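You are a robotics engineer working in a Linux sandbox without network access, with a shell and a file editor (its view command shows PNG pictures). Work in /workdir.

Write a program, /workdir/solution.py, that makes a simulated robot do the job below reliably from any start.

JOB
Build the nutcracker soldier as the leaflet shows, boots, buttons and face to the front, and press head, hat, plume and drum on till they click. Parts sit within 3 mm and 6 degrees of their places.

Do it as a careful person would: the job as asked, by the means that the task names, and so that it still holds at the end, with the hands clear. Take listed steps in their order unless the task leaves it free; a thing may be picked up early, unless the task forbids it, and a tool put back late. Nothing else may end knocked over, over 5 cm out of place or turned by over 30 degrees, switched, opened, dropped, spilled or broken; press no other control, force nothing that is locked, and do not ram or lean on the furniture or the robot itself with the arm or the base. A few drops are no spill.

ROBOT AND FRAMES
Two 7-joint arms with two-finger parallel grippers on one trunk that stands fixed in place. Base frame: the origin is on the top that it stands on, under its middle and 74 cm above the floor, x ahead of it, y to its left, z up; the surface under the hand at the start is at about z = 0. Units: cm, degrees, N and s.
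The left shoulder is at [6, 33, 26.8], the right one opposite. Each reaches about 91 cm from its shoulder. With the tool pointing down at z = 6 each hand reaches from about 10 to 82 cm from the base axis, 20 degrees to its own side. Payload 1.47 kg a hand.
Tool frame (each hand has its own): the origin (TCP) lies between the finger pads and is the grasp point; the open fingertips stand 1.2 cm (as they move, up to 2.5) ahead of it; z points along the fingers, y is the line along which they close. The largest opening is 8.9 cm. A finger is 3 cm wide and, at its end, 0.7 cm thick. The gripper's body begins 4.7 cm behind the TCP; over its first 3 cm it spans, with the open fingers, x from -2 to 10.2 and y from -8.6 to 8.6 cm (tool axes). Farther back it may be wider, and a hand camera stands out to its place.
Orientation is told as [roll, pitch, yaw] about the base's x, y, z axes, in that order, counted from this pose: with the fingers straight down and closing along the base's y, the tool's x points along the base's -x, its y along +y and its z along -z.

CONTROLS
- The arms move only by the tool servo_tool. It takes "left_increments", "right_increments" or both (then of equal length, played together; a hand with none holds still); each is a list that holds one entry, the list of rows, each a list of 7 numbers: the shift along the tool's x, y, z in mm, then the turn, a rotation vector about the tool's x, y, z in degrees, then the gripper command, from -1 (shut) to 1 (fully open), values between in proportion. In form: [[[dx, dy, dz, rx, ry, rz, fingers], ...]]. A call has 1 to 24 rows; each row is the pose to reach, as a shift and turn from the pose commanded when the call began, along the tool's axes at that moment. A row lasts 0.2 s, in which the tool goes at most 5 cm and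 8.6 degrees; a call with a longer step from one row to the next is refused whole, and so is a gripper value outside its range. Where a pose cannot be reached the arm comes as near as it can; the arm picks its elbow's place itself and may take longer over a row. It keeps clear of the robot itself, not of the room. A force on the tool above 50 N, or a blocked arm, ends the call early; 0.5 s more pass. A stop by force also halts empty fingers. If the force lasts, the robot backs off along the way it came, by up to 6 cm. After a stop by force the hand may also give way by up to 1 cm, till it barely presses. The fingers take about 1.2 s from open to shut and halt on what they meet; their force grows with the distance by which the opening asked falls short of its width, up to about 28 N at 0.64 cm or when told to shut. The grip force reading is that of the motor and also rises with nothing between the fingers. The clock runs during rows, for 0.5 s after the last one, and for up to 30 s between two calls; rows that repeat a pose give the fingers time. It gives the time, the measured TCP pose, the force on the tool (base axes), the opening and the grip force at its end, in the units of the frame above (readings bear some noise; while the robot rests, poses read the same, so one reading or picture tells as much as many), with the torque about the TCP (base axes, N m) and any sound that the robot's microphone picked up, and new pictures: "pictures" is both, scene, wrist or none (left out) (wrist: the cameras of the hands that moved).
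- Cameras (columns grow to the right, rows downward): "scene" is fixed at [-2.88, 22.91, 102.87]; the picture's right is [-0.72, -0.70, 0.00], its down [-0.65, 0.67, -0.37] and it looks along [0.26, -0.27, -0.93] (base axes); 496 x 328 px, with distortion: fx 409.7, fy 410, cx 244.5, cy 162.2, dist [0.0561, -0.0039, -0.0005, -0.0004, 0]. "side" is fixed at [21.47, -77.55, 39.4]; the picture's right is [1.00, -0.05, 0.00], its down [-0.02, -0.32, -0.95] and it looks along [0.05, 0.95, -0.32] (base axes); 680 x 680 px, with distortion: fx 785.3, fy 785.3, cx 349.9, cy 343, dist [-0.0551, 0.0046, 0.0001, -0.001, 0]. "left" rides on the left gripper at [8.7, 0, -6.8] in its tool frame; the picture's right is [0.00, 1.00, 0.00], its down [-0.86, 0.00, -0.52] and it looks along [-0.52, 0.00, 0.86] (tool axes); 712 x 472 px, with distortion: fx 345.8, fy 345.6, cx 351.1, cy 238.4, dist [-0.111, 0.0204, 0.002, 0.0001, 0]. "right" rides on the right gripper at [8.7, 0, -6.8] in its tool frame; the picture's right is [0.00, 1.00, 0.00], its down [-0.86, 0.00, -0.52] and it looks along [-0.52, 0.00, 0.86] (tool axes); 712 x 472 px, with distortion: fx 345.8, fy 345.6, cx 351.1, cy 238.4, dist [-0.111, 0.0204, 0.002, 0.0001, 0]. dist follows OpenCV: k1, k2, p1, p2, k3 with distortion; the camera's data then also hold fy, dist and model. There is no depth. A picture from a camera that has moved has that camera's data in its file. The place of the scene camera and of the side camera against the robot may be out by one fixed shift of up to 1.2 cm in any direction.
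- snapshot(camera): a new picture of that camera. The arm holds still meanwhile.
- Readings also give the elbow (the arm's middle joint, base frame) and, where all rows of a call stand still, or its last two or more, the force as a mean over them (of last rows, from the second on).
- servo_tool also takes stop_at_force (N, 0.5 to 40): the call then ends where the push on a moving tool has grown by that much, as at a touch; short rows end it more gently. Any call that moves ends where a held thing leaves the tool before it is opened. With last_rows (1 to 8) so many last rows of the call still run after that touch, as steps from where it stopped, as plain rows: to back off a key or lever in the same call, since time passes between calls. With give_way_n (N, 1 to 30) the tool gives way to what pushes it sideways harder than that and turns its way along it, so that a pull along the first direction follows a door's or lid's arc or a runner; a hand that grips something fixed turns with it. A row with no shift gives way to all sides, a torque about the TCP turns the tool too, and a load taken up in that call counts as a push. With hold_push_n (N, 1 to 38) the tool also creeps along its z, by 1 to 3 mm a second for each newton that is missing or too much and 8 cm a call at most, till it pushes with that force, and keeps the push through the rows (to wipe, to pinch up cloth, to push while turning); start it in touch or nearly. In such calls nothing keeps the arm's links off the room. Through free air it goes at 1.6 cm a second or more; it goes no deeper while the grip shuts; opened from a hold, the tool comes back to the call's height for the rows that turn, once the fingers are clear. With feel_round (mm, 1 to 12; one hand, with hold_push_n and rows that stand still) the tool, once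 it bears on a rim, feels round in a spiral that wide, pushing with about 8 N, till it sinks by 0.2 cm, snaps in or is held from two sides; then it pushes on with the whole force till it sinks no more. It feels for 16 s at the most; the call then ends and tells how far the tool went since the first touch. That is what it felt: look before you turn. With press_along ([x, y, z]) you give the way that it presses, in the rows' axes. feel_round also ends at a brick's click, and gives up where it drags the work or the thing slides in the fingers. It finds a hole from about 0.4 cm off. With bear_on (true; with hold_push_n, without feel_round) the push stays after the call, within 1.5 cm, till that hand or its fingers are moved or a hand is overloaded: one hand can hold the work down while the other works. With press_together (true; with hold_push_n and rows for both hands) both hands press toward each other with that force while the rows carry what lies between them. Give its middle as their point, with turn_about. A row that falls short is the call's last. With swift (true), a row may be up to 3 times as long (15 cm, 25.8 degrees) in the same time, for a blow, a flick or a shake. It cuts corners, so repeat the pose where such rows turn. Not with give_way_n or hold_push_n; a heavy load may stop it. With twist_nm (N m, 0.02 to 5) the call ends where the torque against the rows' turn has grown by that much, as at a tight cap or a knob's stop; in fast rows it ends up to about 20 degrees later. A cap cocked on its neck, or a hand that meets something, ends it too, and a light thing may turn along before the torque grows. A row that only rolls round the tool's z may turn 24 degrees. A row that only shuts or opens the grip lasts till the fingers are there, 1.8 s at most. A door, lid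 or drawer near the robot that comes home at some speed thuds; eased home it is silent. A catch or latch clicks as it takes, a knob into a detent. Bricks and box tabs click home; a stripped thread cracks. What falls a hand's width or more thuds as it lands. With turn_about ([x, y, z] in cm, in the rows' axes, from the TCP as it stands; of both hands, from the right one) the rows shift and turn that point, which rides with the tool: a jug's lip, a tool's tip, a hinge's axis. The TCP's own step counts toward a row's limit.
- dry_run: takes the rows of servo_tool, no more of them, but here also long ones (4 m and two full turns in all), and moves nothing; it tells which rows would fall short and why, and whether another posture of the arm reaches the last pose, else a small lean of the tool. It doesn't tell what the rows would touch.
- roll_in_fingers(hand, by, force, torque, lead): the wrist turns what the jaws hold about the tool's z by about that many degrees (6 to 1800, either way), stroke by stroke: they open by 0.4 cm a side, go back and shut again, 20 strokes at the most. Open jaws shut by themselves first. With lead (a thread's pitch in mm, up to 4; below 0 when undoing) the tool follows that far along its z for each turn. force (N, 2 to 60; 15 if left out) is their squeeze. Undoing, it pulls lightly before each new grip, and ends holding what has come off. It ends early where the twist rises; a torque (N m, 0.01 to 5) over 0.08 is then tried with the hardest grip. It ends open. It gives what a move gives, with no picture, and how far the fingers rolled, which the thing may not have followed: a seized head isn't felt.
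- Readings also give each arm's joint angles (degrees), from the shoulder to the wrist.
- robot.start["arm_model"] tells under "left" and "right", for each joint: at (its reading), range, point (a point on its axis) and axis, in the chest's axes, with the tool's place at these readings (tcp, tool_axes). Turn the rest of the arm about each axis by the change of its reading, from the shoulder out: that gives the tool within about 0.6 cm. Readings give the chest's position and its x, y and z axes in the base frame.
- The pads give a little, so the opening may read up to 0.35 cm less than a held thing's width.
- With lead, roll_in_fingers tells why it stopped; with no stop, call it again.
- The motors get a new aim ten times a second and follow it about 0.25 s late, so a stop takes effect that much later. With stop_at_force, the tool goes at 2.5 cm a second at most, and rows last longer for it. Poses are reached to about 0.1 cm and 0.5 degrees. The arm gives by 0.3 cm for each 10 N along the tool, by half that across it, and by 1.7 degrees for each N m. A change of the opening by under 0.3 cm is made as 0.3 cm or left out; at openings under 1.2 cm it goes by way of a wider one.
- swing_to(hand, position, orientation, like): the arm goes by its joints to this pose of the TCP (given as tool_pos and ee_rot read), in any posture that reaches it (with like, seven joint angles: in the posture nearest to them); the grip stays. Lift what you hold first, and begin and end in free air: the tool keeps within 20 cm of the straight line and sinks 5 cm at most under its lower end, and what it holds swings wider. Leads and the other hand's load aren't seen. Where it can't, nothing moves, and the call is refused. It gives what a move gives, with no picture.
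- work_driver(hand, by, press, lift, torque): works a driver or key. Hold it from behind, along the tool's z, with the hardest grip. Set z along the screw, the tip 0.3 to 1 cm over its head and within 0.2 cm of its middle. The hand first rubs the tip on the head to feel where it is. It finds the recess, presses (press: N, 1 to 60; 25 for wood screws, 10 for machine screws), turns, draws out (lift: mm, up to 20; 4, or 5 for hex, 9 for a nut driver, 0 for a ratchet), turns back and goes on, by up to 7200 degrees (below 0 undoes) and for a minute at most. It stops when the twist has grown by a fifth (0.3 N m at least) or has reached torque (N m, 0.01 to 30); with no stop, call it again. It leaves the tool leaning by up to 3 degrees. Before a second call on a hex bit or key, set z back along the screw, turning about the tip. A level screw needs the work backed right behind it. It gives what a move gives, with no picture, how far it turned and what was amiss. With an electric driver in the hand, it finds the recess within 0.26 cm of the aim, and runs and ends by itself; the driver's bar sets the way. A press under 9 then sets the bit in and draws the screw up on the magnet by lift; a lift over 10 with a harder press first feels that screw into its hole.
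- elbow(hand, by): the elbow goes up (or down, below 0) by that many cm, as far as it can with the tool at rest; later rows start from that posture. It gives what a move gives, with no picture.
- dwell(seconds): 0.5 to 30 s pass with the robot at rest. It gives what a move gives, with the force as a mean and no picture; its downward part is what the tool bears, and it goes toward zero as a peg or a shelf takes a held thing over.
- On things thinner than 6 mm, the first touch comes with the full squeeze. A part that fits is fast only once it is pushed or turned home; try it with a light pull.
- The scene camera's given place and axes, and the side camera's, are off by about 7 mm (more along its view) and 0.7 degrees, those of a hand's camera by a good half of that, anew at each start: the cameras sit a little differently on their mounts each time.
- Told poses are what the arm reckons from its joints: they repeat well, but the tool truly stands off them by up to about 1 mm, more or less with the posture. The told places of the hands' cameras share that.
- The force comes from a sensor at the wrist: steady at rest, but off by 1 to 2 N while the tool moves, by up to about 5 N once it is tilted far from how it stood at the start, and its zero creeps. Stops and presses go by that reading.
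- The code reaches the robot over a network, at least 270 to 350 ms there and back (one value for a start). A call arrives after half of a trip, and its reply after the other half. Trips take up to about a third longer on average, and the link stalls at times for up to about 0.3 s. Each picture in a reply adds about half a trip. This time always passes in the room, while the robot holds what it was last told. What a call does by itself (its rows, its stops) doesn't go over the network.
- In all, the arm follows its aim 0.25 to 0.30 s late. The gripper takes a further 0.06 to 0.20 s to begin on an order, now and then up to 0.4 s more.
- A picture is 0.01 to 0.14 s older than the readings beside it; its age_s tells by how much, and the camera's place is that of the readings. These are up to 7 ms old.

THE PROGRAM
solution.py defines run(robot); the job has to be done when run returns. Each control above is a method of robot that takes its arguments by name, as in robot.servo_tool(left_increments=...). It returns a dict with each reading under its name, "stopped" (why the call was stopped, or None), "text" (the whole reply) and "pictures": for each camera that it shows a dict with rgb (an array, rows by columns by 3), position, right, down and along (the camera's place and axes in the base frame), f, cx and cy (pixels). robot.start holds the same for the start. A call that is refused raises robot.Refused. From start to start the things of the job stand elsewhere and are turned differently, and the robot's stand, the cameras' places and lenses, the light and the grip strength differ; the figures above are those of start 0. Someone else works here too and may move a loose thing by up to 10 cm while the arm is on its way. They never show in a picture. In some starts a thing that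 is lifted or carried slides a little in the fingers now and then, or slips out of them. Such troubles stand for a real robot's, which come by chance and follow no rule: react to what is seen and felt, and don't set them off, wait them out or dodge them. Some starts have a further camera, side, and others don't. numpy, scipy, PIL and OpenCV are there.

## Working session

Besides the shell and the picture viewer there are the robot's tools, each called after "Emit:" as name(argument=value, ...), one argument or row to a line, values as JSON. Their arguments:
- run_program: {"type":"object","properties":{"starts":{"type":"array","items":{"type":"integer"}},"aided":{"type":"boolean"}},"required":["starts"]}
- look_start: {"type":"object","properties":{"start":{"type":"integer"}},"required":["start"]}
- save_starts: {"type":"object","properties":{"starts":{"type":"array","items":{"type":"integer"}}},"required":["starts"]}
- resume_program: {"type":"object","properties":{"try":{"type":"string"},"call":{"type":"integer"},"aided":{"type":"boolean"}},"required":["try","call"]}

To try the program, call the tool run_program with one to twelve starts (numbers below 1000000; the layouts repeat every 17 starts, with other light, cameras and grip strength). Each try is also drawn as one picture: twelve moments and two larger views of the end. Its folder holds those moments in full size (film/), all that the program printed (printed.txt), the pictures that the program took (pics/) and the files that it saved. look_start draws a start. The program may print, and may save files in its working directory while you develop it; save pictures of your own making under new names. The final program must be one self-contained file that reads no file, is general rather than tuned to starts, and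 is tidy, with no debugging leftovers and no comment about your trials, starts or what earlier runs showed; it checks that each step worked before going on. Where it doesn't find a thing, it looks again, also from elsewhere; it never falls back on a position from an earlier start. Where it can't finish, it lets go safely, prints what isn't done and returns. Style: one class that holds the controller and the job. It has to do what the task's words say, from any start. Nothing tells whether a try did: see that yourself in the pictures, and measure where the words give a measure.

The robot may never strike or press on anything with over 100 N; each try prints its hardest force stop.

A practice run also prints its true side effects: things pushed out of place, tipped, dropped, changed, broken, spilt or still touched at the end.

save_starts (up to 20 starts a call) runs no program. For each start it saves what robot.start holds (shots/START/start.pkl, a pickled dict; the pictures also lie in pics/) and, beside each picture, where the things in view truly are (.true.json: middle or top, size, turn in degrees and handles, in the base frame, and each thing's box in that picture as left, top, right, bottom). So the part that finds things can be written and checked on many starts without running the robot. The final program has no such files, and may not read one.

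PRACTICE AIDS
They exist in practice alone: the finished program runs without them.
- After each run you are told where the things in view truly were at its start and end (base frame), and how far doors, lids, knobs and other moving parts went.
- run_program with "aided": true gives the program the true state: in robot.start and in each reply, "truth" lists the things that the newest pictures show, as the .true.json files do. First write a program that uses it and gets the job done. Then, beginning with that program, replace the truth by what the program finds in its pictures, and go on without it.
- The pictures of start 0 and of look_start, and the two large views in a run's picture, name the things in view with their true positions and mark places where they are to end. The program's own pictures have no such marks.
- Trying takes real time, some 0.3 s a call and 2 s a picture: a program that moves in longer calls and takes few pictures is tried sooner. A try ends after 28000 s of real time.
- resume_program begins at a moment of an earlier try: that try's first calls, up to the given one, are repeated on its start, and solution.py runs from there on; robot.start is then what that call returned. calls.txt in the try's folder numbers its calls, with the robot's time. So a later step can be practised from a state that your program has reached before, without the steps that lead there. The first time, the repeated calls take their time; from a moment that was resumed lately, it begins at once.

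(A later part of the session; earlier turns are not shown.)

```bash
cd /workdir/dev; cat p0b_shapes.py
```

```text
# --------------------------------------------------------------------------- the things

def rounded(radius, z, bend):
    """The profile of a rounded end at z; the bend is below 0 at a lower end."""
    return [(radius - abs(bend) * (1 - np.cos(angle)), z - bend * (1 - np.sin(angle)))
            for angle in np.radians([0, 30, 60, 90])]


def peg(root, end, radius=0.4, chamfer=0.1, at=np.eye(4)):
    profile = [(radius, root), (radius, end - np.sign(end - root) * chamfer), (radius - chamfer, end)]
    return lathe(profile, SKIN, at, sides=16)


def bore(x, y, z, radius):
    return rod(z - 0.1, z + 0.003, radius, HOLE, shift(x, y), sides=16)


def dot(radius, degrees, z, size, paint):
    """A round mark on a cylinder, so many degrees from its front."""
    ring = np.arange(12) * np.pi / 6
    angles = np.radians(degrees) + size * np.cos(ring) / radius
    return solid(np.column_stack([radius * np.sin(angles), -radius * np.cos(angles),
                                  z + size * np.sin(ring)]), paint)


def bound(z0, z1, radius, at=np.eye(4)):
    return rod(z0, z1, radius, at=at, sides=16)


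DIRECTIONS = unit([step for step in product(range(-3, 4), repeat=3) if max(np.abs(step)) == 3]).astype(np.float32)


def exposed(solids, points):
    """From which of the directions (d, n) no solid hides the points."""
    hidden = np.zeros((len(DIRECTIONS), len(points)), bool)
    for one in solids:
        outside = (points @ one.planes[:, :3].T + one.planes[:, 3]).astype(np.float32)
        for row, rate in zip(hidden, DIRECTIONS @ one.planes[:, :3].T + 1e-5):
            crossing = -outside / rate
            row |= crossing[:, rate < 0].max(1, initial=0) < crossing[:, rate > 0].min(1)
    return ~hidden


def sampled(solids, whole, grain):
    """Points about a grain apart on the bare surface of some solids of a whole."""
    random = np.random.default_rng(0)
    surface = []
    for one in solids:
        areas = np.linalg.norm(np.cross(*(one.triangles[:, 1:] - one.triangles[:, :1]).swapaxes(0, 1)), axis=1) / 2
        face = np.searchsorted(np.cumsum(areas), np.arange(grain ** 2 / 2, areas.sum(), grain ** 2))
        points = np.einsum("ni,nij->nj", random.dirichlet([1, 1, 1], len(face)), one.triangles[face])
        bare = (distance_to(whole, points + 0.03 * one.normals[face]) > 0.028) & (one.paint != ANY)
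        surface.append(np.column_stack([points, one.normals[face], np.full(len(face), one.paint)])[bare])
    surface = np.vstack(surface)
    return Record(grain=grain, points=surface[:, :3], normals=surface[:, 3:6], paints=surface[:, 6].astype(int),
                  exposed=exposed(whole, surface[:, :3] + 0.08 * surface[:, 3:6]))


def shape(body, bounds, key, balls=(), marks=(), grain=0.45, **traits):
    """A kind of thing.

    body: how it looks. marks: what on the body shows which way it is turned. bounds: the room it
    takes. key: a paint and the height on its axis where that paint stands out. balls: (x, y, z,
    radius) that cover it while it is carried.
    """
    solids = [*body, *marks]
    corners = np.vstack([one.points for one in solids])
    traits = {"turns_freely": False, "tilts": None, "width": 0.0, "front": (Z, 180), "joint": 1.0,
              "play": (0.04, 0.04, 0.3, 1.0, 1.0, 10.0), **traits}
    return Record(solids=solids, body=body, marks=marks and sampled(marks, solids, 0.12), bounds=bounds, key=key,
                  balls=np.array(balls), corners=corners[ConvexHull(corners).vertices], height=corners[:, 2].max(),
                  **vars(sampled(solids, solids, grain)), **traits)


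def column(z0, z1, radius):
    count = 1 + int(np.ceil((z1 - z0) / radius))
    return [(0, 0, z, 1.1 * radius) for z in np.linspace(z0, z1, count)]


def drum_balls(z0, z1, radius):
    return [((radius - 0.7) * np.cos(angle), (radius - 0.7) * np.sin(angle), z, 0.85)
            for angle in np.arange(12) * np.pi / 6 for z in np.linspace(z0 + 0.7, z1 - 0.7, 3)]


PLINTH_TOP, RACK_TOP = 1.8, 2.4
ARM_PEG = shift(z=6.0) @ turn(Y, -90)
BOARD = shift(0, -9.65, 0) @ turn(X, -30)

# tilts: the range in which a thing may lie. width and shaft: the diameter and the stretch of
# the axis where it can be gripped. holds: the heights at which the pads are tried. front: where
# the marks face that show its turn, and up to what angle from there they are easily seen. joint
# and play: the height of its joint, and how far it can be off there along and about its axes.
SHAPES = {
    "leaflet": shape(
        [block((-21, 21), (0, 0.3), (0.3, 30.5), ANY, BOARD)] + [
            block(across, (-0.02, 0.1), up, paint, BOARD) for across, up, paint in (
                ((12.5, 19.7), (4.1, 9.5), GREEN), ((5, 11), (2.2, 3.6), GREEN), ((-19, -13), (18.6, 20.4), GREEN),
                ((6.5, 9.7), (6.6, 9.1), RED), ((-0.8, 1.2), (21.4, 23.6), RED), ((7.2, 9), (10.7, 12.3), BLACK),
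                ((-17.4, -15.1), (6.2, 8.4), BLACK), ((-14.7, -12.6), (11.8, 14), BLACK))],
        [block((-21.5, 21.5), (-0.3, 3), (0, 31), at=BOARD), block((-21, 21), (0, 12), (0, 16)),
         block((-90, 90), (12, 30), (0, 120))], ([GREEN], 0.0), grain=0.7),
    "tin": shape([rod(0, 11.8, 5.4, BUSY)], [bound(0, 12.3, 6.0)], ([BUSY], 10.0), grain=1.3, turns_freely=True),
    "glass": shape([rod(2, 17, 0.9, BRUSHES), rod(17, 23, 0.9, BUSY)], [bound(0, 25, 7.0)], ([BRUSHES], 10.0),
                   grain=0.6, turns_freely=True),
    "rack": shape(
        [block((-6, 6), (-10, 10), (0, RACK_TOP), WOOD)]
        + [bore(x, y, RACK_TOP, radius) for x in (-3, 3) for y, radius in ((-7, 0.43), (0, 0.9))],
        [block((-6, 6), (-10, 10), (0, RACK_TOP))], ([WOOD], RACK_TOP), grain=0.9),
    "plinth": shape(
        [block((-7, 7), (-5.2, 5.2), (0, PLINTH_TOP), GREEN)],
        [block((-7, 7), (-5.2, 5.2), (0, PLINTH_TOP)), bound(PLINTH_TOP, 3.1, 0.4, shift(4.3, -2.8))],
        ([GREEN], PLINTH_TOP), grain=0.5,
        marks=[block((-6.6, 6.6), (-5.22, -5.1), (0.65, 1.1), GOLD), peg(PLINTH_TOP, 3.1, at=shift(4.3, -2.8)),
               bore(1.25, 0.8, PLINTH_TOP, 0.43), bore(-1.25, 0.8, PLINTH_TOP, 0.43),
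               bore(-5.6, -1.2, PLINTH_TOP, 0.33)]),
    "leg": shape(
        [peg(1.3, 0), peg(8.3, 9.6), rod(1.3, 1.4, 1.05, WHITE), rod(1.31, 4.5, 1.06, BLACK),
         rod(4.5, 4.8, 1.08, GOLD), rod(4.8, 8.3, 1.05, WHITE)],
        [bound(0, 9.6, 0.4), bound(1.3, 8.3, 1.05), block((-0.9, 0.9), (-2.1, 0), (1.3, 2.4))],
        ([BLACK], 3.0), column(2.2, 7.4, 1.05) + column(0.45, 1.2, 0.4) + column(8.4, 9.15, 0.4)
        + [(x, -1.5, 1.9, 0.6) for x in (-0.4, 0.4)],
        marks=[block((-0.9, 0.9), (-2.05, -0.2), (1.35, 2.33), BLACK, rounding=0.38)],
        grain=0.3, tilts=(50, 130), width=2.1, shaft=(1.4, 8.3), holds=(7.0, 6.1, 5.2, 4.0, 2.8), front=(-Y, 100)),
    "coat": shape(
        [lathe([(2.6, 0)] + rounded(2.6, 6.4, 0.3), RED), rod(0.01, 0.33, 2.63, GOLD), rod(1.2, 2.1, 2.62, BLACK),
         peg(6.4, 7.7)],
        [bound(0, 6.4, 2.6), bound(6.4, 7.7, 0.4)], ([RED], 4.0), drum_balls(0, 6.4, 2.6) + column(6.6, 7.3, 0.4),
        marks=[block((-0.57, 0.57), (-2.67, -2.3), (1.1, 2.2), GOLD)]
        + [dot(2.63, side * angle, z, size, paint) for side in (-1, 1) for angle, z, size, paint in
           ((90, 5.1, 0.43, HOLE), (31.5, 5.15, 0.25, GOLD), (27.2, 4.07, 0.25, GOLD), (22.7, 3.0, 0.25, GOLD))]
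        + [rod(z - 0.08, z + 0.08, 2.625, GOLD, arc=(-22, 22)) for z in (3.0, 4.07, 5.15)],
        grain=0.3, tilts=(88, 92), width=5.2, shaft=(2.3, 6.1), holds=(4.6, 3.8), front=(-Y, 55),
        play=(0.1, 0.1, 0.3, 0.7, 0.7, 4.0)),
    "arm": shape(
        [lathe(rounded(0.76, 0, -0.43) + [(0.76, 1.4)], WHITE), rod(1.4, 2.1, 0.85, GOLD), rod(2.1, 6.88, 0.82, RED),
         lathe([(0.84, 6.88)] + rounded(0.84, 7.4, 0.22), GOLD)],
        [bound(0, 7.4, 0.83), bound(0, 2.46, 0.4, ARM_PEG)], ([RED], 4.5),
        column(0.8, 6.6, 0.82) + [(x, 0, 6, 0.45) for x in (-1.3, -2.05)],
        marks=[peg(0.6, 2.46, chamfer=0.17, at=ARM_PEG)],
        grain=0.25, tilts=(85, 105), width=1.65, shaft=(0.5, 7.2), holds=(5.9, 5.0, 4.1, 3.4, 2.2), front=(-X, 100),
        joint=6.0, play=(0.3, 0.03, 0.04, 5.0, 1.0, 0.5)),
    "head": shape(
        [rod(0, 3.8, 2.1, SKIN), peg(3.8, 5.1)],
        [bound(0, 3.8, 2.15), bound(3.8, 5.1, 0.4), block((-0.3, 0.3), (-2.66, -1.7), (1.7, 2.8)),
         block((-0.85, 0.85), (-2.44, -1.5), (0, 0.8))], ([SKIN, WHITE], 2.0),
        drum_balls(0, 3.8, 2.2) + column(4.0, 4.7, 0.4) + [(0, -2.2, 2.25, 0.6)],
        marks=[rod(0.32, 3.7, 2.19, WHITE, arc=(70, 290)),
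               block((-0.3, 0.3), (-2.64, -1.7), (1.7, 2.8), SKIN, rounding=0.2),
               block((-0.85, 0.85), (-2.44, -1.5), (0, 0.8), WHITE, rounding=0.18),
               rod(0.86, 1.28, 2.12, WHITE, arc=(-19, 19)), rod(1.35, 1.65, 2.12, BLACK, arc=(-22, 22))]
        + [dot(2.12, side * 23.3, 2.72, 0.23, BLUE) for side in (-1, 1)],
        grain=0.28, tilts=(86, 94), width=4.3, shaft=(0.3, 3.7), holds=(1.8, 2.3, 2.8), front=(-Y, 70)),
    "hat": shape(
        [lathe([(2.29, 0)] + rounded(2.28, 3.8, 0.18), BLACK), rod(0.01, 0.73, 2.31, GOLD),
         rod(3.1, 3.45, 2.31, GOLD), bore(0, 0, 3.8, 0.38)],
        [bound(0, 3.8, 2.3)], ([BLACK], 2.0), drum_balls(0, 3.8, 2.3),
        tilts=(88, 92), turns_freely=True, width=4.6, shaft=(0.2, 3.6), holds=(1.9, 2.4, 2.9)),
    "drum": shape(
        [rod(0, 2.4, 1.8, BLUE), rod(0.01, 0.35, 1.84, GOLD), rod(2.4, 2.75, 1.84, GOLD),
         rod(2.4, 2.77, 1.77, WHITE)],
        [bound(0, 2.8, 1.82)], ([BLUE, WHITE], 2.2), drum_balls(0, 2.8, 1.82),
        grain=0.4, tilts=(88, 92), turns_freely=True, width=3.65, shaft=(0.1, 2.7), holds=(1.7, 2.1, 2.5)),
    "plume": shape(
        [peg(1.2, 0, 0.3, 0.08), rod(1.2, 1.46, 0.7, GOLD, sides=16),
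         lathe([(0.69, 1.46), (0.71, 2.45), (0.56, 3.2), (0.08, 3.86)], WHITE, sides=16)],
        [bound(0, 1.2, 0.3), bound(1.2, 3.86, 0.7)], ([WHITE], 2.5), column(0.35, 1.0, 0.3) + column(1.9, 3.1, 0.7),
        grain=0.2, tilts=(70, 110), turns_freely=True, width=1.4, shaft=(1.2, 2.9), holds=(2.3, 2.7, 3.1)),
    "staff": shape(
        [rod(0, 13.4, 0.3, GOLD, sides=16), lathe([(0.68, 13.4), (0.7, 14.8), (0.18, 15.6)], GOLD, sides=16)],
        [bound(0, 13.4, 0.3), bound(13.4, 15.6, 0.7)], ([GOLD], 9.0), column(0.35, 13.0, 0.32) + column(14, 14.9, 0.7),
        grain=0.3, tilts=(86, 90), turns_freely=True, width=0.6, shaft=(3.0, 13.0), holds=(6.0, 8.0, 10.0)),
}

# In the order in which they are looked for, with the regions of those that are only in the way.
THINGS = ("plinth", "rack", "leaflet", "tin", "staff", "plume", "coat", "hat", "drum", "head",
          "one leg", "other leg", "one arm", "other arm", "glass")
REGIONS = {"leaflet": ((42, 74), (-14, 26)), "tin": ((18, 54), (-54, -26)), "glass": ((18, 56), (42, 74))}
RACK_HOLES = {"leg": (-7, RACK_TOP - 1.3), "arm": (0, 0.5), "staff": (7, 0.5), "plume": (7, RACK_TOP - 1.2)}
# Where fingertips press on a part that clicks: the height on it and their opening.
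PRESS_AT = {"head": (3.8, 1.4), "hat": (3.8, 0.0), "plume": (3.6, 0.5), "drum": (2.77, 0.0)}
PARTS_REGION = ((-6, 62), (-42, 58))


def seat_on(base, offset, depth, way=Z, clicks=False, any_spin=False):
    """Where a part goes: its pose on a base, how deep its joint is and the way out of it."""
    return Record(base=base, offset=offset, depth=depth, way=way, clicks=clicks, any_spin=any_spin)


# The steps of the leaflet.
STEPS = {
    "leg": [seat_on("plinth", shift(x, 0.8, PLINTH_TOP - 1.3), 1.3) for x in (1.25, -1.25)],
    "coat": [seat_on("plinth", shift(0, 0.8, 8.8), 1.3)],
    "arm": [seat_on("coat", turn(Z, side) @ shift(3.45, 0, -0.9), 1.6, way=X) for side in (0, 180)],
    "head": [seat_on("coat", shift(z=6.4), 1.3, clicks=True)],
    "hat": [seat_on("head", shift(z=3.8), 1.3, clicks=True)],
    "plume": [seat_on("hat", shift(z=2.6), 1.2, clicks=True)],
    "staff": [seat_on("plinth", shift(-5.6, -1.2, 0.42), 1.38)],
    "drum": [seat_on("plinth", shift(4.3, -2.8, PLINTH_TOP), 1.3, clicks=True)],
}


# ------------------------------------------------------------------------------ grasps

GAPE, RELEASE = 1.6, 1.1  # how much wider than a part the fingers open to take it and to let it go
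# Where a peg is tried, beside its place as seen. The figure rides up over an arm's peg that is a
# little high, but is pushed away by one that is low.
PEG_OFFSETS = np.array([(0, 0, 0)] * 2 + [0.22 * turn(Z, angle)[:3, 0] for angle in (0, 180, 90, 270)])
ARM_OFFSETS = np.array([(0, 0, 0.09), (0, 0, 0.17), (0, 0, 0.03), (0, 0.08, 0.12), (0, -0.08, 0.12), (0, 0, 0.26)])
STIRRING = np.array([0.055 * min(3, row, 22 - row) * turn(Z, 35 * row)[:3, 0] for row in range(1, 23)])
SLANTS = np.arange(-120, 121, 15)
AZIMUTHS = np.arange(0, 360, 15)


def grasp_choices(shape_, pose):
    """Tool poses in a part's frame by slant, azimuth and place on the pads, and their costs.

    The fingers always close across the part's axis. Of a part that lies at this pose, one
    azimuth has them close level.
    """
    tip = fingertip(shape_.width)
    places = np.array([shift(aside, 0, hold) for hold in shape_.holds for aside in np.arange(-1.5, 1.6, 0.15)])
    planar = places @ spins(Y, SLANTS)[:, None] @ TOOL_DOWN @ shift(z=1.2 - tip)
    x, _, z = np.moveaxis(transform(inverse(planar), np.outer(np.arange(*shape_.shaft, 0.1), Z)), -1, 0)
    inside = np.minimum(np.minimum(1.5 - np.abs(x), tip - z), z - tip + 3.8).clip(0, 0.7)
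    contact = inside.sum(-1) / 7
    cost = np.where((contact > 0.35) & (inside.max(-1) > 0.38), 1.1 / (contact + 0.05), np.inf)
    body = hand_balls(shape_.width)
    body = body[body[:, 2] < -4]
    cost[(distance_to(shape_.bounds, transform(planar, body[:, :3])) < body[:, 3] - 0.4).any(-1)] = np.inf
    level = np.degrees(np.arctan2(pose[2, 1], pose[2, 0])) if abs(pose[2, 2]) < 0.97 else 0.0
    grasps = spins(Z, AZIMUTHS + (level + 7.5) % 15 - 7.5)[:, None] @ planar[:, None]
    cost = np.repeat(cost[:, None] + np.abs(SLANTS + 5)[:, None, None] / 120, len(AZIMUTHS), 1)
    proud = shape_.points[np.hypot(*shape_.points[:, :2].T) > shape_.width / 2 + 0.1]
    for some, their_cost in zip(grasps.reshape(-1, *grasps.shape[2:]), cost.reshape(-1, cost.shape[2])):
        x, y, z = np.moveaxis(transform(inverse(some), proud), -1, 0)
        their_cost[((np.abs(x) < 1.8) & (np.abs(y) > shape_.width / 2 + 0.1) & (z < tip + 0.3)).any(-1)] = np.inf
    eye = transform(grasps, CAMERA_MOUNT[:3, 3]) - [0, 0, shape_.holds[0]]
    front, easy = shape_.front
    cost += np.maximum(angle_between(eye, front) - easy, 0) / 30 + np.maximum(35 - angle_between(eye, Z), 0) / 25
    return grasps, cost


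def moved_by(poses, steps):
    """Poses (..., 4, 4) shifted by steps (..., 3) along the base's axes."""
    poses = np.array(poses)
    poses[..., :3, 3] += steps
    return poses


# ---------------------------------------------------------------------------- pictures

# How far (cm and degrees) a camera may be off in one picture, and on its mount.
ARM_SLACK = np.array([0.025] * 3 + [0.035] * 3)
MOUNT_SLACK = np.array([0.35, 0.35, 0.6, 0.35, 0.35, 0.35])
# How far a held part may be off: when just taken, in a firm grip, and once it has slid in the fingers.
TAKEN = np.array([0.12, 0.06, 0.08, 0.6, 0.6, 5.0])
FIRM = np.array([0.03, 0.03, 0.03, 0.3, 0.3, 1.0])
SLIPPED = np.array([0.3, 0.05, 0.5, 0.6, 5.0, 6.0])
EDGE_WEIGHT = 1.0  # per pixel squared; neighbouring edge points share their errors
GRID_STEP = 1 / 190
GRID = np.stack(np.meshgrid(np.arange(-215, 216), np.arange(-135, 136)), -1) * GRID_STEP


def to_pixels(view, spots):
    """Pixels for spots, which are (x / z, y / z) in the camera's axes."""
    k1, k2, p1, p2, k3 = view.distortion
    x, y = spots[..., 0], spots[..., 1]
    r = x * x + y * y
    scale = 1 + r * (k1 + r * (k2 + r * k3))
    bent = np.stack([x * scale + 2 * p1 * x * y + p2 * (r + 2 * x * x),
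                     y * scale + 2 * p2 * x * y + p1 * (r + 2 * y * y)], -1)
    return (bent * view.focal + view.middle).astype(np.float32)


def in_picture(view, spots, border):
    pixels = to_pixels(view, spots)
    return ((pixels > border) & (pixels < np.array(view.rgb.shape[1::-1]) - 1 - border)
            & (np.abs(spots) < 1.25)).all(-1)


def tones(rgb):
    logs = np.log(np.maximum(rgb, 0).astype(np.float32) + 10)
    return np.stack([logs.mean(-1), logs[..., 0] - logs[..., 1], logs[..., 2] - logs[..., 1]], -1)


def paint_costs(tone):
    """How unlikely tones (..., 3) are for each paint up to ANY, along a new first axis."""
    costs = []
    for light, red, blue, *spreads in COLOURS.tolist():
        along = unit([red, blue]).tolist()
        d_red, d_blue = tone[..., 1] - red, tone[..., 2] - blue
        offsets = tone[..., 0] - light, d_red * along[0] + d_blue * along[1], d_blue * along[0] - d_red * along[1]
        square = sum((offset / spread) ** 2 for offset, spread in zip(offsets, spreads))
        costs.append(np.minimum(3.5 * np.log1p(square / 4) + float(np.log(np.prod(spreads))), 0))
    costs.append(np.minimum.reduce([costs[paint] for paint in (TABLE, BLACK, WHITE, WOOD, SKIN)]))
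    costs.append(np.minimum.reduce(costs))
    return np.array(costs, np.float32)


def rate_colours(view):
    """Fills in the cost of each paint over the grid, against the table as this picture shows it."""
    pixels = to_pixels(view, GRID)
    tone = tones(cv2.remap(cv2.GaussianBlur(view.rgb, (0, 0), 0.7), pixels, None, cv2.INTER_LINEAR))
    bare = (view.behind == TABLE) & (view.depth > 0)
    bare = bare if bare.sum() > 2000 else view.depth > 20
    hue = np.median(tone[bare], axis=0)[1:]
    bare &= np.abs(tone[..., 1:] - hue).sum(-1) < 0.15
    usual = np.median(tone[bare], axis=0)
    local, offset = np.zeros_like(tone[::4, ::4]), (tone - usual)[::4, ::4]
    for tolerance in (0.6, 0.3, 0.2):
        weight = bare[::4, ::4, None] * np.exp(-((offset - local)[..., :1] / tolerance) ** 2)
        local = (ndimage.gaussian_filter(weight * offset, (6, 6, 0))
                 / (ndimage.gaussian_filter(weight, (6, 6, 0)) + 0.03))
    view.table = usual + local
    costs = paint_costs(tone - cv2.resize(view.table, tone.shape[1::-1]))
    slope = ndimage.gaussian_filter(ndimage.gaussian_gradient_magnitude(tone[..., 0], 1.0), 1.5)
    reddening = ndimage.white_tophat(ndimage.gaussian_filter(tone[..., 1], 1.0), 15)
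    patterns = np.clip([np.log(slope / 0.022 + 1e-3), (reddening - 0.05) / 0.06], -1.0, 2.0)
    view.costs = np.concatenate([costs, np.take_along_axis(costs, view.behind[None], 0) - patterns]).astype(np.float16)


def grid_cells(camera, points):
    """The grid cell in which each point appears (0 if in none), and its depth."""
    seen = transform(inverse(camera).astype(np.float32), points)
    depth = np.maximum(seen[..., 2], 1)
    rows, columns = GRID.shape[:2]
    column_ = (seen[..., 0] / (depth * GRID_STEP) + columns / 2).astype(int)
    row = (seen[..., 1] / (depth * GRID_STEP) + rows / 2).astype(int)
    inside = (column_ > 0) & (column_ < columns) & (row > 0) & (row < rows) & (depth > 3)
    return np.where(inside, row * columns + column_, 0), depth


def gain_at(view, paints, cells, depth):
    """How much better the paints explain these cells than what is known to be there."""
    costs = view.costs.reshape(len(view.costs), -1)
    gain = costs[view.behind.ravel()[cells], cells].astype(np.float32) - costs[paints, cells]
    free = view.depth.ravel()[cells] > depth - 0.4
    return np.clip(gain, -3, 3) * free, free


def model_edges(solids, scene, view, camera):
    """The edges that these solids should show in the view, with the paints on either side."""
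    pixel = 1 / view.focal[0]
    eye = camera[:3, 3]
    spacing = 4 * pixel * np.linalg.norm(transform(solids[0].pose, solids[0].centre) - eye)
    points, along = map(np.vstack, zip(*[outline(one, eye, spacing) for one in solids]))
    seen = transform(inverse(camera), points)
    spots = seen[:, :2] / np.maximum(seen[:, 2:], 0.1)
    keep = (seen[:, 2] > 3) & in_picture(view, spots, 6)
    points, seen, spots, along = points[keep], seen[keep], spots[keep], along[keep] @ camera[:3, :3]
    across = unit(along[:, :2] - spots * along[:, 2:])[:, ::-1] * [1, -1]
    probes = spots + pixel * np.array([-1.8, -0.4, 0, 0.4, 1.8])[:, None, None] * across
    depth, paint, normal = (found.reshape(5, len(spots), *found.shape[1:])
                            for found in cast(scene, camera, probes.reshape(-1, 2)))
    contrast = ((paint[1] != paint[3]) | (angle_between(normal[1], normal[3]) > 60)
                | (np.abs(depth[1] - depth[3]) > 1))
    keep = (depth[2] > seen[:, 2] - 0.12) & (paint[0] == paint[1]) & (paint[3] == paint[4]) & contrast
    return Record(points=points[keep], spots=spots[keep], across=across[keep], paints=paint[::4, keep])


def match_edges(view, edges, reach):
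    """Finds each edge in the picture within so many pixels: sets its 'found' and its 'weight'."""
    pixel, count = 1 / view.focal[0], len(edges.spots)
    offsets = np.arange(-reach - 3, reach + 3.1, 0.5)
    probes = edges.spots[:, None] + pixel * offsets[:, None] * edges.across[:, None]
    aside = 1.2 * pixel * edges.across[:, None, ::-1] * [-1, 1]
    profile = np.mean([cv2.remap(view.rgb, to_pixels(view, probes + side * aside), None, cv2.INTER_CUBIC,
                                 borderMode=cv2.BORDER_REPLICATE) for side in (-1, 0, 1)], axis=0)
    slope = 2 * np.linalg.norm(ndimage.gaussian_filter1d(profile, 1.6, axis=1, order=1), axis=2)
    strength = slope / (profile.mean(2) + 30)
    table = cv2.remap(view.table, np.float32((edges.spots[:, None] - GRID[0, 0]) / (4 * GRID_STEP) - 0.4), None,
                      cv2.INTER_LINEAR, borderMode=cv2.BORDER_REPLICATE)
    costs, each = paint_costs(tones(profile) - table), np.arange(count)
    doubt = 0
    for paints, step in zip(np.minimum(edges.paints, ANY), (4, -4)):
        excess = np.roll(costs[paints, each] - costs[ANY], step, axis=1)
        doubt += np.minimum(excess, np.where(np.isin(paints, (TABLE, ROOM)), 2.0, 4.0)[:, None])
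    peaks = (slope >= np.roll(slope, 1, 1)) & (slope > np.roll(slope, -1, 1)) & (np.abs(offsets) <= reach)
    merit = peaks * np.minimum(strength, 0.1) * np.exp(-(offsets / reach) ** 2 - 0.4 * doubt)
    best = merit.argmax(1).clip(1, len(offsets) - 2)
    before, here, after = (slope[each, best + step] for step in (-1, 0, 1))
    offset = offsets[best] + 0.25 * (before - after) / np.minimum(before - 2 * here + after, -1e-6)
    edges.found = edges.spots + pixel * offset.clip(-reach, reach)[:, None] * edges.across
    edges.weight = (np.clip((strength[each, best] - 0.015) / 0.04, 0, 1) * (merit[each, best] > 0)
                    / (1 + (doubt[each, best] / 4) ** 2))


def edge_rates(view, edges, pose):
    """Sets the edges' misses in pixels; gives their rates for the thing, the view and the mount."""
    seen = transform(pose, edges.points)
    spots = seen[:, :2] / seen[:, 2:]
    edges.miss = view.focal[0] * np.sum((edges.found - spots) * edges.across, 1)
    rate = view.focal[0] * np.column_stack([edges.across, -np.sum(edges.across * spots, 1)]) / seen[:, 2:]
    own = rate @ pose[:3, :3]
    camera = -np.hstack([rate, np.radians(np.cross(seen, rate))])
    return np.hstack([own, np.radians(np.cross(edges.points, own)), camera, camera])


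def twist(six):
    """A pose from a shift and a rotation vector."""
    return shift(*six[:3]) @ turn(six[3:], 1.0)


def untwist(pose):
    return np.concatenate([pose[:3, 3], rotation_vector(pose)])


def spins(axis, degrees):
    poses = np.tile(np.eye(4), (len(degrees), 1, 1))
    poses[:, :3, :3] = Rotation.from_rotvec(np.outer(degrees, axis), degrees=True).as_matrix()
    return poses


def distinct(shape_, poses, merit, count):
    """The indices of the best poses that differ clearly from each other."""
    marks = transform(poses, [(0, 0, 0), (0, 0, shape_.height), (0, 0 if shape_.turns_freely else -2, 0)])
    chosen, merit = [], np.array(merit, float)
    while len(chosen) < count and np.isfinite(merit).any():
        chosen.append(merit.argmax())
        merit[np.linalg.norm(marks - marks[chosen[-1]], axis=2).max(1) < 1.2] = -np.inf
    return np.array(chosen)


def resting(shape_, rests):
    """Poses on the table for rests (n, 5): x and y of the key, heading, tilt and spin."""
    poses = spins(Z, rests[:, 2]) @ spins(X, rests[:, 3]) @ spins(Z, rests[:, 4])
    poses[:, :2, 3] = rests[:, :2] - shape_.key[1] * poses[:, :2, 2]
    poses[:, 2, 3] = -(poses[:, 2, :3] @ shape_.corners.T).min(1)
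    return poses
```

```bash
cd /workdir/dev; cat p1_class.py p2_motion.py
```

```text
class Builder:
    """The controller of both arms, and the job."""

    def __init__(self, robot):
        self.robot = robot
        self.state = robot.start
        self.arms = {hand: self.read_arm(hand) for hand in HANDS}
        self.asked = {hand: FULL_OPENING for hand in HANDS}
        self.aim = {hand: self.tool(hand) for hand in HANDS}
        self.landings = {hand: 1 for hand in HANDS}
        self.mount = {hand: CAMERA_MOUNT for hand in HANDS}
        self.random = np.random.default_rng(0)
        self.snaps = 0
        self.failures = []
        self.things = {name: Record(name=name, kind=name.split()[-1], shape=SHAPES[name.split()[-1]], pose=None,
                                    views=[], lost=False, studied=False, hand=None, grip=None, taken=None,
                                    seat=None, clicked=False, fault=0.0, corrections=0) for name in THINGS}

    # ------------------------------------------------------------------ arm kinematics

    def read_arm(self, hand):
        """The arm's joints and a cover of balls for its links, from the told model."""
        start = self.robot.start
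        model = start["arm_model"][hand]
        chest = frame(*start["chest axes"], start["chest position"])
        point = transform(chest, model["point"])
        axis = unit(np.array(model["axis"]) @ chest[:3, :3].T)
        tool = chest @ frame(*model["tool_axes"], model["tcp"])
        tool[:3, :3] = Rotation.from_matrix(tool[:3, :3]).as_matrix()
        forearm = unit(axis[4] * np.sign(axis[4] @ (point[4] - point[3])))
        aside = axis * np.sign(axis[0, 2])
        cover = [(0, point[1] + out * aside[1], 5.4) for out in (0.0, 4.5, 9.2)]
        cover += [(1, point[1] + share * (point[2] - point[1]) + out * aside[1], 5.4) for share, out in
                  ((0.2, 9.2), (0.38, 6.5), (0.45, 0.0), (0.65, 0.0), (0.85, 0.0))]
        cover += [(2, point[3] + out * aside[3], 5.4) for out in (0.0, -4.5, -8.8)]
        cover += [(3, point[4] - back * forearm + out * aside[3], 5.0) for back, out in
                  ((30, -8.0), (26, -3.0), (21, 0.0), (16, 0.0))]
        cover += [(4, point[4] - back * forearm + out * aside[5], radius) for back, out, radius in
                  ((11, -2.5, 4.6), (7, -6.5, 4.0), (0, -6.5, 4.6), (0, -2.0, 4.6), (0, 2.0, 4.6))]
        cover += [(5, point[6] - back * tool[:3, 2], 4.5) for back in (5.5, 10.0)]
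        link, centre, radius = map(np.array, zip(*cover))
        skew = np.cross(axis[:, None], -np.eye(3))
        return Record(at=np.array(model["at"]), limits=np.array(model["range"]).T, point=point,
                      axis=axis, skew=skew, tool=tool, link=link, centre=centre, radius=radius)

    def links(self, hand, joints):
        """How each link has moved (n, 7, 4, 4) from the told model, for postures (n, 7)."""
        arm = self.arms[hand]
        angle = np.radians(joints - arm.at)[..., None, None]
        spin = np.eye(3) + np.sin(angle) * arm.skew + (1 - np.cos(angle)) * (arm.skew @ arm.skew)
        moved = np.zeros(joints.shape + (4, 4))
        moved[..., :3, :3] = spin
        moved[..., :3, 3] = arm.point - (spin @ arm.point[..., None])[..., 0]
        moved[..., 3, 3] = 1
        for k in range(1, 7):
            moved[:, k] = moved[:, k - 1] @ moved[:, k]
        return moved

    def arm_balls(self, hand, joints):
        arm = self.arms[hand]
        moved = self.links(hand, joints)[:, arm.link]
        return (moved[..., :3, :3] @ arm.centre[..., None])[..., 0] + moved[..., :3, 3]

    def solve_arm(self, hand, goals, joints, rounds):
        """Least joint motion from these postures to the goals; gives postures and misses."""
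        arm = self.arms[hand]
        for _ in range(rounds):
            moved = self.links(hand, joints)
            tool = moved[:, 6] @ arm.tool
            axis = (moved[..., :3, :3] @ arm.axis[..., None])[..., 0]
            point = (moved[..., :3, :3] @ arm.point[..., None])[..., 0] + moved[..., :3, 3]
            rates = np.concatenate([np.cross(axis, tool[:, None, :3, 3] - point), 20 * axis], -1)
            spin = 0.5 * np.cross(tool[:, :3, :3], goals[:, :3, :3], axis=1).sum(-1)
            miss = np.concatenate([goals[:, :3, 3] - tool[:, :3, 3], 20 * spin], -1)
            gram = np.swapaxes(rates, 1, 2) @ rates + 0.5 * np.eye(6)
            step = np.degrees(rates @ np.linalg.solve(gram, miss[..., None]))[..., 0]
            joints = joints + step / np.maximum(np.abs(step).max(1, keepdims=True) / 30, 1)
        flipped = np.einsum("nij,nij->n", tool[:, :3, :3], goals[:, :3, :3]) < 2
        return joints, np.linalg.norm(miss, axis=1) + 10 * flipped

    def postures(self, hand, goals):
        """Several postures for each goal (n, k, 7), with the elbow swung to either side."""
        arm = self.arms[hand]
        swings = np.array([0.0, -30.0, 30.0, -60.0, 60.0])
        goals = np.repeat(goals, len(swings), 0)
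        wrist = goals[:, :3, 3] - 20 * goals[:, :3, 2] - arm.point[0]
        sense = np.sign(arm.axis[0, 2])
        swing = np.tile(swings, len(goals) // len(swings))
        joints = np.tile([0.0, -10.0, 0.0, 110.0, 0.0, 80.0, 0.0], (len(goals), 1))
        joints[:, 0] = sense * np.degrees(np.arctan2(wrist[:, 1], wrist[:, 0])) + swing
        joints[:, 2] = -0.6 * swing
        left_over = inverse(self.links(hand, joints)[:, 6] @ arm.tool) @ goals
        roll = np.arctan2(left_over[:, 1, 0] - left_over[:, 0, 1], left_over[:, 0, 0] + left_over[:, 1, 1])
        joints[:, 6] = np.degrees(roll) * np.sign(arm.axis[6] @ arm.tool[:3, 2])
        joints, _ = self.solve_arm(hand, goals, joints, 14)
        return wrap(joints).reshape(-1, len(swings), 7)

    # ------------------------------------------------------------------------ planning

    def obstacles(self, skip=()):
        solids = []
        for thing in self.things.values():
            if thing.pose is not None and not thing.hand and thing.name not in skip:
                solids += placed(thing.shape.bounds, thing.pose)
        return solids

    def robot_balls(self, hand):
        """Balls (n, 4) that cover this arm as it stands, with its hand and load."""
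        arm, load = self.arms[hand], self.load(hand)
        balls = hand_balls(self.opening(hand))
        if load:
            balls = np.vstack([balls, self.load_balls(load, load.grip)])
        return np.vstack([
            np.column_stack([self.arm_balls(hand, self.joints(hand)[None])[0], arm.radius]),
            np.column_stack([transform(self.tool(hand), balls[:, :3]), balls[:, 3]])])

    def parked_balls(self, hand):
        return np.column_stack([self.arm_balls(hand, PARKED[None])[0], self.arms[hand].radius])

    @staticmethod
    def load_balls(thing, grip):
        balls = thing.shape.balls
        return np.column_stack([transform(grip, balls[:, :3]), balls[:, 3]])

    def room(self, tools, balls, skip=(), avoid=None, enough=1.0):
        """Least room round balls (n, 4) that ride on each of the tool poses (..., 4, 4)."""
        obstacles, horizon = self.obstacles(skip), balls[:, 3].max() + enough

        def measure(some):
            points = transform(some, balls[:, :3])
            room = np.minimum(distance_to(obstacles, points, horizon), points[..., 2])
            room = np.minimum(room, distance_to(STAND, points, horizon + SELF_MARGIN) - SELF_MARGIN)
            if avoid is not None:
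                room = np.minimum(room, self.room_beside(points, avoid) - 2.0)
            return (room - balls[:, 3]).min(-1)

        return in_chunks(measure, tools.reshape(-1, 4, 4), 500).reshape(tools.shape[:-2])

    @staticmethod
    def room_beside(points, balls):
        flat = points.reshape(-1, 3)
        outside = np.maximum(flat.min(0, initial=1e9) - balls[:, :3], balls[:, :3] - flat.max(0, initial=-1e9))
        balls = balls[outside.max(1) < balls[:, 3] + 10]
        room = in_chunks(lambda some: (cdist(some, balls[:, :3]) - balls[:, 3]).min(1, initial=10.0), flat, 5000)
        return room.reshape(points.shape[:-1])

    def strain(self, hand, joints, tools, avoid):
        """A cost for each posture (n, 7), infinite where it is out of range or collides."""
        arm = self.arms[hand]
        slack = np.minimum(joints - arm.limits[0], arm.limits[1] - joints).min(1)
        centres = self.arm_balls(hand, joints)
        outer, radius = centres[:, arm.link > 1], arm.radius[arm.link > 1]
        room = np.minimum(distance_to(self.obstacles() + STAND, outer), outer[..., 2])
        room = np.minimum(room, self.room_beside(outer, avoid))
        room = (room - radius).min(1) - ARM_MARGIN
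        ends = transform(tools, [(0, 0, 0), (0, 0, -9), (9.5, 0, -8), (0, 0, -17), (0, 0, -25)])
        folded = np.linalg.norm(ends[:, :, None] - centres[:, None, arm.link < 2], axis=-1)
        room = np.minimum(room, (folded - [[9], [12], [9.5], [11], [11]]).min((1, 2)))
        cost = (np.maximum(20 - slack, 0) / 10 + np.maximum(3 - room, 0) / 3
                + (joints[:, 2] / 70) ** 2 + (joints[:, 4] / 110) ** 2
                + np.maximum(np.abs(joints[:, 3] - 102) - 52, 0) / 12)
        return np.where((slack > 1) & (room > -0.7), cost + MARGINAL * ((slack < 3) | (room < 0)), np.inf)

    def follow(self, hand, paths, joints, avoid):
        """Follows dense paths (n, k, 4, 4) from postures (n, 7); gives costs and end postures."""
        cost, joints = np.zeros(len(paths)), joints.copy()
        for k in range(paths.shape[1]):
            alive = np.flatnonzero(np.isfinite(cost))
            if not len(alive):
                break
            reached, miss = self.solve_arm(hand, paths[alive, k], joints[alive], 3)
            smooth = (miss < 0.3) & (np.abs(reached - joints[alive]).max(1) < 35)
            here = np.where(smooth, self.strain(hand, reached, paths[alive, k], avoid), np.inf)
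            cost[alive] = np.maximum(cost[alive], here)
            joints[alive] = reached
        return cost, joints

    def overhead(self, tools, balls, inward):
        """Poses at travelling height from which the tool poses (n, 4, 4) are come down to."""
        lowest = (transform(tools, balls[:, :3])[..., 2] - balls[:, 3]).min(-1)
        rise = np.maximum(TRAVEL_FLOOR - lowest, 0)
        above = tools.copy()
        above[:, 2, 3] += rise
        toward = np.array([30.0, 0.0]) - tools[:, :2, 3]
        above[:, :2, 3] += unit(toward) * np.minimum(
            inward * rise, np.linalg.norm(toward, axis=1))[:, None]
        return above

    def assess(self, hand, paths, balls, avoid):
        """For working paths (n, k, 4, 4): the cost, the pose to swing to and its posture."""
        count = len(paths)
        cost, entry, posture = np.full(count, np.inf), paths[:, 0].copy(), np.zeros((count, 7))
        seeds = self.postures(hand, paths[:, -1])
        owner = np.repeat(np.arange(count), seeds.shape[1])
        backward = densify(paths[:, ::-1], 4.0, 12.0)[owner]
        inner, joints = self.follow(hand, backward, seeds.reshape(-1, 7), avoid)
        for inward in (0.0, 0.6):
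            open_ = np.flatnonzero(np.isfinite(inner) & (cost[owner] > MARGINAL))
            if not len(open_):
                break
            above = self.overhead(paths[:, 0], balls, inward)
            climb = densify(np.stack([paths[:, 0], above], 1), 3.0, 12.0)
            room, wanted = np.zeros(count), np.unique(owner[open_])
            room[wanted] = self.room(climb[wanted], balls, avoid=avoid).min(1)
            open_ = open_[room[owner[open_]] > -0.2]
            outer, high = self.follow(hand, climb[owner[open_]], joints[open_], avoid)
            outer += MARGINAL * (room[owner[open_]] < 0.3)
            for k, total, found in zip(owner[open_], np.maximum(inner[open_], outer), high):
                if total < cost[k]:
                    cost[k], entry[k], posture[k] = total, above[k], found
        return cost, entry, posture

    # -------------------------------------------------------------------------- moving

    def tool(self, hand):
        pose = shift(*self.state[hand + "_tool_pos"])
        pose[:3, :3] = Rotation.from_euler("xyz", self.state[hand + "_ee_rot"], degrees=True).as_matrix()
        return pose @ TOOL_DOWN

    def joints(self, hand):
        return np.array(self.state[hand + "_joint angles"], float)

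    def opening(self, hand):
        return float(self.state[hand + "_opening"])

    def force(self, hand):
        return np.array(self.state[hand + "_wrist_force"], float)

    def load(self, hand):
        return next((thing for thing in self.things.values() if thing.hand == hand), None)

    def call(self, control, **arguments):
        """Runs a control, and keeps track of clicks and of what the hands hold."""
        reply = getattr(self.robot, control)(**arguments)
        if "left_tool_pos" in reply:
            self.state = reply
        self.snaps += any(sound in str(reply.get("heard")) for sound in ("snap", "click"))
        for thing in self.things.values():
            if thing.hand:
                self.shift_stack(thing, self.tool(thing.hand) @ thing.grip)
                if self.opening(thing.hand) < max(0.4 * thing.shape.width, thing.shape.width - 0.8):
                    self.note('DROPPED', thing.name)
                    thing.hand, thing.seat, thing.lost = None, None, True
                    thing.pose = shift(*thing.pose[:2, 3])
        return reply

    def servo(self, hand, poses, **options):
        """Runs rows through these poses, and keeps track of the pose that is commanded.

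        The arm lands a little beside its aim each time, so the aim is known better than one
        reading tells it.
        """
        steps, before = inverse(self.aim[hand]) @ poses, self.force(hand)
        fingers = np.full((len(steps), 1), np.clip(2 * self.asked[hand] / FULL_OPENING - 1, -1, 1))
        rows = np.hstack([10 * steps[:, :3, 3], rotation_vector(steps), fingers]).tolist()
        reply = self.call("servo_tool", **{hand + "_increments": [rows + rows[-1:]]}, **options)
        miss = untwist(inverse(poses[-1]) @ self.tool(hand))
        pushing = max(np.linalg.norm(before), np.linalg.norm(self.force(hand))) > 4
        astray = np.linalg.norm(miss * [1, 1, 1, 0.2, 0.2, 0.2]) > (1.6 if pushing else 0.35)
        if reply["stopped"] or astray or "hold_push_n" in options:
            self.aim[hand], self.landings[hand] = self.tool(hand), 1
        elif pushing:
            self.aim[hand] = poses[-1]
        else:
            self.landings[hand] += 1
            self.aim[hand] = poses[-1] @ twist(miss / min(self.landings[hand], 8))
        return reply

    def move(self, hand, waypoints, pace=4.4, pictures="none", **options):
        """Moves the tool in straight lines through the waypoints, 'pace' cm a row; tells if it got through."""
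        poses = densify([self.aim[hand], *waypoints], pace, min(7.0, 4 * pace + 1))[1:]
        while len(poses):
            count = min(len(poses), 23, 1 + np.argmax(np.append(gap(poses[0], poses)[1], 180) > 150))
            now, poses = poses[:count], poses[count:]
            reply = self.servo(hand, now, pictures="none" if len(poses) else pictures, **options)
            if reply["stopped"] or (len(poses) and not self.arrived(hand, now[-1])):
                return False
        return True

    def set_fingers(self, hand, opening):
        self.asked[hand] = opening
        self.servo(hand, self.aim[hand][None], pictures="none")

    def tools_at(self, hand, joints):
        return self.links(hand, joints)[:, 6] @ self.arms[hand].tool

    def swing(self, hand, posture):
        """Goes to a posture by the joints. Where that is refused, rows take the tool part of the way."""
        pose = self.tools_at(hand, posture[None])[0]
        angles = Rotation.from_matrix((pose @ TOOL_DOWN)[:3, :3]).as_euler("xyz", degrees=True)
        for share in (0.35, 0.5, 1.0):
            try:
                self.call("swing_to", hand=hand, position=pose[:3, 3].tolist(),
                          orientation=angles.tolist(), like=posture.tolist())
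                break
            except self.robot.Refused:
                steps = np.outer(np.linspace(0, share, 9)[1:], posture - self.joints(hand))
                self.move(hand, self.tools_at(hand, self.joints(hand) + steps))
        there = self.arrived(hand, pose)
        self.aim[hand], self.landings[hand] = (pose, 5) if there else (self.tool(hand), 1)
        return there

    def arrived(self, hand, pose):
        distance, angle = gap(self.tool(hand), pose)
        return distance < 0.3 and angle < 1.5

    def carried_balls(self, hand):
        balls, load = hand_balls(self.opening(hand)), self.load(hand)
        return np.vstack([balls, self.load_balls(load, load.grip)]) if load else balls

    def straight_route(self, hand, path, entry, avoid):
        """Waypoints to the path's start that need no change of posture, if there are any."""
        here, balls = self.tool(hand), self.carried_balls(hand)
        routes = [[path[0]]]
        for lift in (6.0, 14.0):
            height = max(here[2, 3], path[0][2, 3]) + lift
            routes.append([shift(z=height - here[2, 3]) @ here,
                           shift(z=height - path[0][2, 3]) @ path[0], path[0]])
        routes.append([self.overhead(here[None], balls, 0.0)[0], entry, path[0]])
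        for route in routes:
            poses = densify([here, *route], 1.5, 6.0)
            room = self.room(poses, balls, avoid=avoid, enough=2.5)
            from_ends = np.minimum(*(np.linalg.norm(poses[:, :3, 3] - end[:3, 3], axis=1)
                                     + 0.15 * gap(end, poses)[1] for end in (here, path[0])))
            if (room < np.minimum(min(room[0], room[-1], 0.6) - 0.15 + 0.2 * from_ends, 2.0)).any():
                continue
            dense = densify([here, *route, *path[1:]], 4.0, 12.0)[1:]
            cost = self.follow(hand, dense[None], self.joints(hand)[None], avoid)[0][0]
            if cost < 2.6:
                return route
        return None

    def climb(self, hand, avoid):
        """Takes the hand up to travelling height, by another way if the arm falls short."""
        balls, untried = self.carried_balls(hand), list(product(range(3), (0.0, 0.6)))

        def fault(route):
            poses = densify([here, *route], 2.0, 12.0)[1:]
            cost = self.follow(hand, poses[None], self.joints(hand)[None], avoid)[0][0]
            return 10 * max(-self.room(poses, balls, avoid=avoid).min(), 0) + (cost > MARGINAL) + np.isinf(cost)

        for _ in range(3):
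            here = self.tool(hand)
            if self.overhead(here[None], balls, 0.0)[0][2, 3] < here[2, 3] + 1:
                return
            outward = unit((here[:3, 3] - self.arms[hand].point[0]) * [1, 1, 0])
            firsts = np.array([here, here @ shift(z=-6.0), moved_by(here, 7 * (outward + Z))])
            routes = [[firsts[k], self.overhead(firsts[k, None], balls, inward)[0]] for k, inward in untried]
            best = int(np.argmin([fault(route) for route in routes]))
            self.move(hand, routes[best])
            del untried[best]

    def swing_room(self, hand, postures, avoid):
        """The least room round the hand and the arm on a swing through these postures."""
        joints = np.vstack([np.linspace(first, last, 3 + int(np.abs(last - first).max() / 6))
                            for first, last in zip(postures, postures[1:])])[1:-1]
        arm, tools = self.arms[hand], self.tools_at(hand, joints)
        centres = self.arm_balls(hand, joints)[:, arm.link > 1]
        room = np.minimum(self.room_beside(centres, avoid), distance_to(self.obstacles() + STAND, centres))
        return min(self.room(tools, self.carried_balls(hand), avoid=avoid, enough=3.0).min(),
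                   (room - arm.radius[arm.link > 1]).min(), tools[:, 2, 3].min() - 20)

    def swing_over(self, hand, posture, avoid):
        """Changes posture at travelling height, in a higher or wider arc if need be."""
        here = self.joints(hand)
        detours = [[]] + [[(here + posture) / 2 - [out, back, 0, up, 0, 0, 0]]
                          for out, back, up in ((0, 0, 20), (0, 15, 20), (25, 0, 25), (35, 15, 35), (0, 20, 50))]
        rooms = []
        for detour in detours:
            rooms.append(self.swing_room(hand, [here, *detour, posture], avoid))
            if rooms[-1] > 2:
                break
        return max(rooms) > 0 and all(self.swing(hand, each) for each in [*detours[np.argmax(rooms)], posture])

    def parked(self, hand):
        return np.abs(self.joints(hand) - PARKED)[:6].max() < 20

    def park(self, hand):
        """Takes an arm out of the other one's way; tells whether it is."""
        if not self.parked(hand):
            avoid = self.robot_balls(OTHER[hand])
            self.climb(hand, avoid)
            self.swing_over(hand, np.append(PARKED[:6], self.joints(hand)[6].clip(-160, 160)), avoid)
        return self.parked(hand)

    def travel(self, hand, plan, pictures="none"):
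        """Brings the hand to the start of a planned path."""
        avoid = self.robot_balls(OTHER[hand])
        route = self.straight_route(hand, plan.path, plan.entry, avoid)
        if route is None:
            self.climb(hand, avoid)
            if not self.swing_over(hand, plan.posture, avoid):
                return False
            route = [plan.path[0]]
        self.move(hand, route, pictures=pictures)
        return self.arrived(hand, plan.path[0])

    def cheapest(self, hand, paths, costs, balls, avoid, batch=24):
        """The best of these paths (n, k, 4, 4) that the arm can follow, or None."""
        best = None
        order = np.argsort(costs)
        order = order[np.isfinite(costs[order])]
        for first in range(0, min(len(order), 12 * batch), batch):
            some = order[first:first + batch]
            if best and costs[some[0]] + 0.5 > best.cost:
                break
            strain, entry, posture = self.assess(hand, paths[some], balls, avoid)
            k = np.argmin(strain + costs[some])
            if strain[k] + costs[some[k]] < (best.cost if best else np.inf):
                best = Record(hand=hand, index=some[k], path=paths[some[k]], entry=entry[k],
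                              posture=posture[k], cost=strain[k] + costs[some[k]])
        return best

    def viewpoints(self, hand, target, headings, slopes, distances, raised=8.0):
        """Tool poses from which the camera sees the target, a little above the fingers."""
        grid = np.stack(np.meshgrid(headings, slopes, distances, indexing="ij"), -1).reshape(-1, 3)
        poses = []
        for heading, slope, distance in grid:
            level = turn(Z, heading) @ frame(Y, Z, X, np.zeros(3))
            poses.append(shift(*target) @ level @ turn(X, slope) @ shift(z=-distance)
                         @ turn(X, -raised) @ inverse(self.mount[hand]))
        return np.array(poses), grid
```

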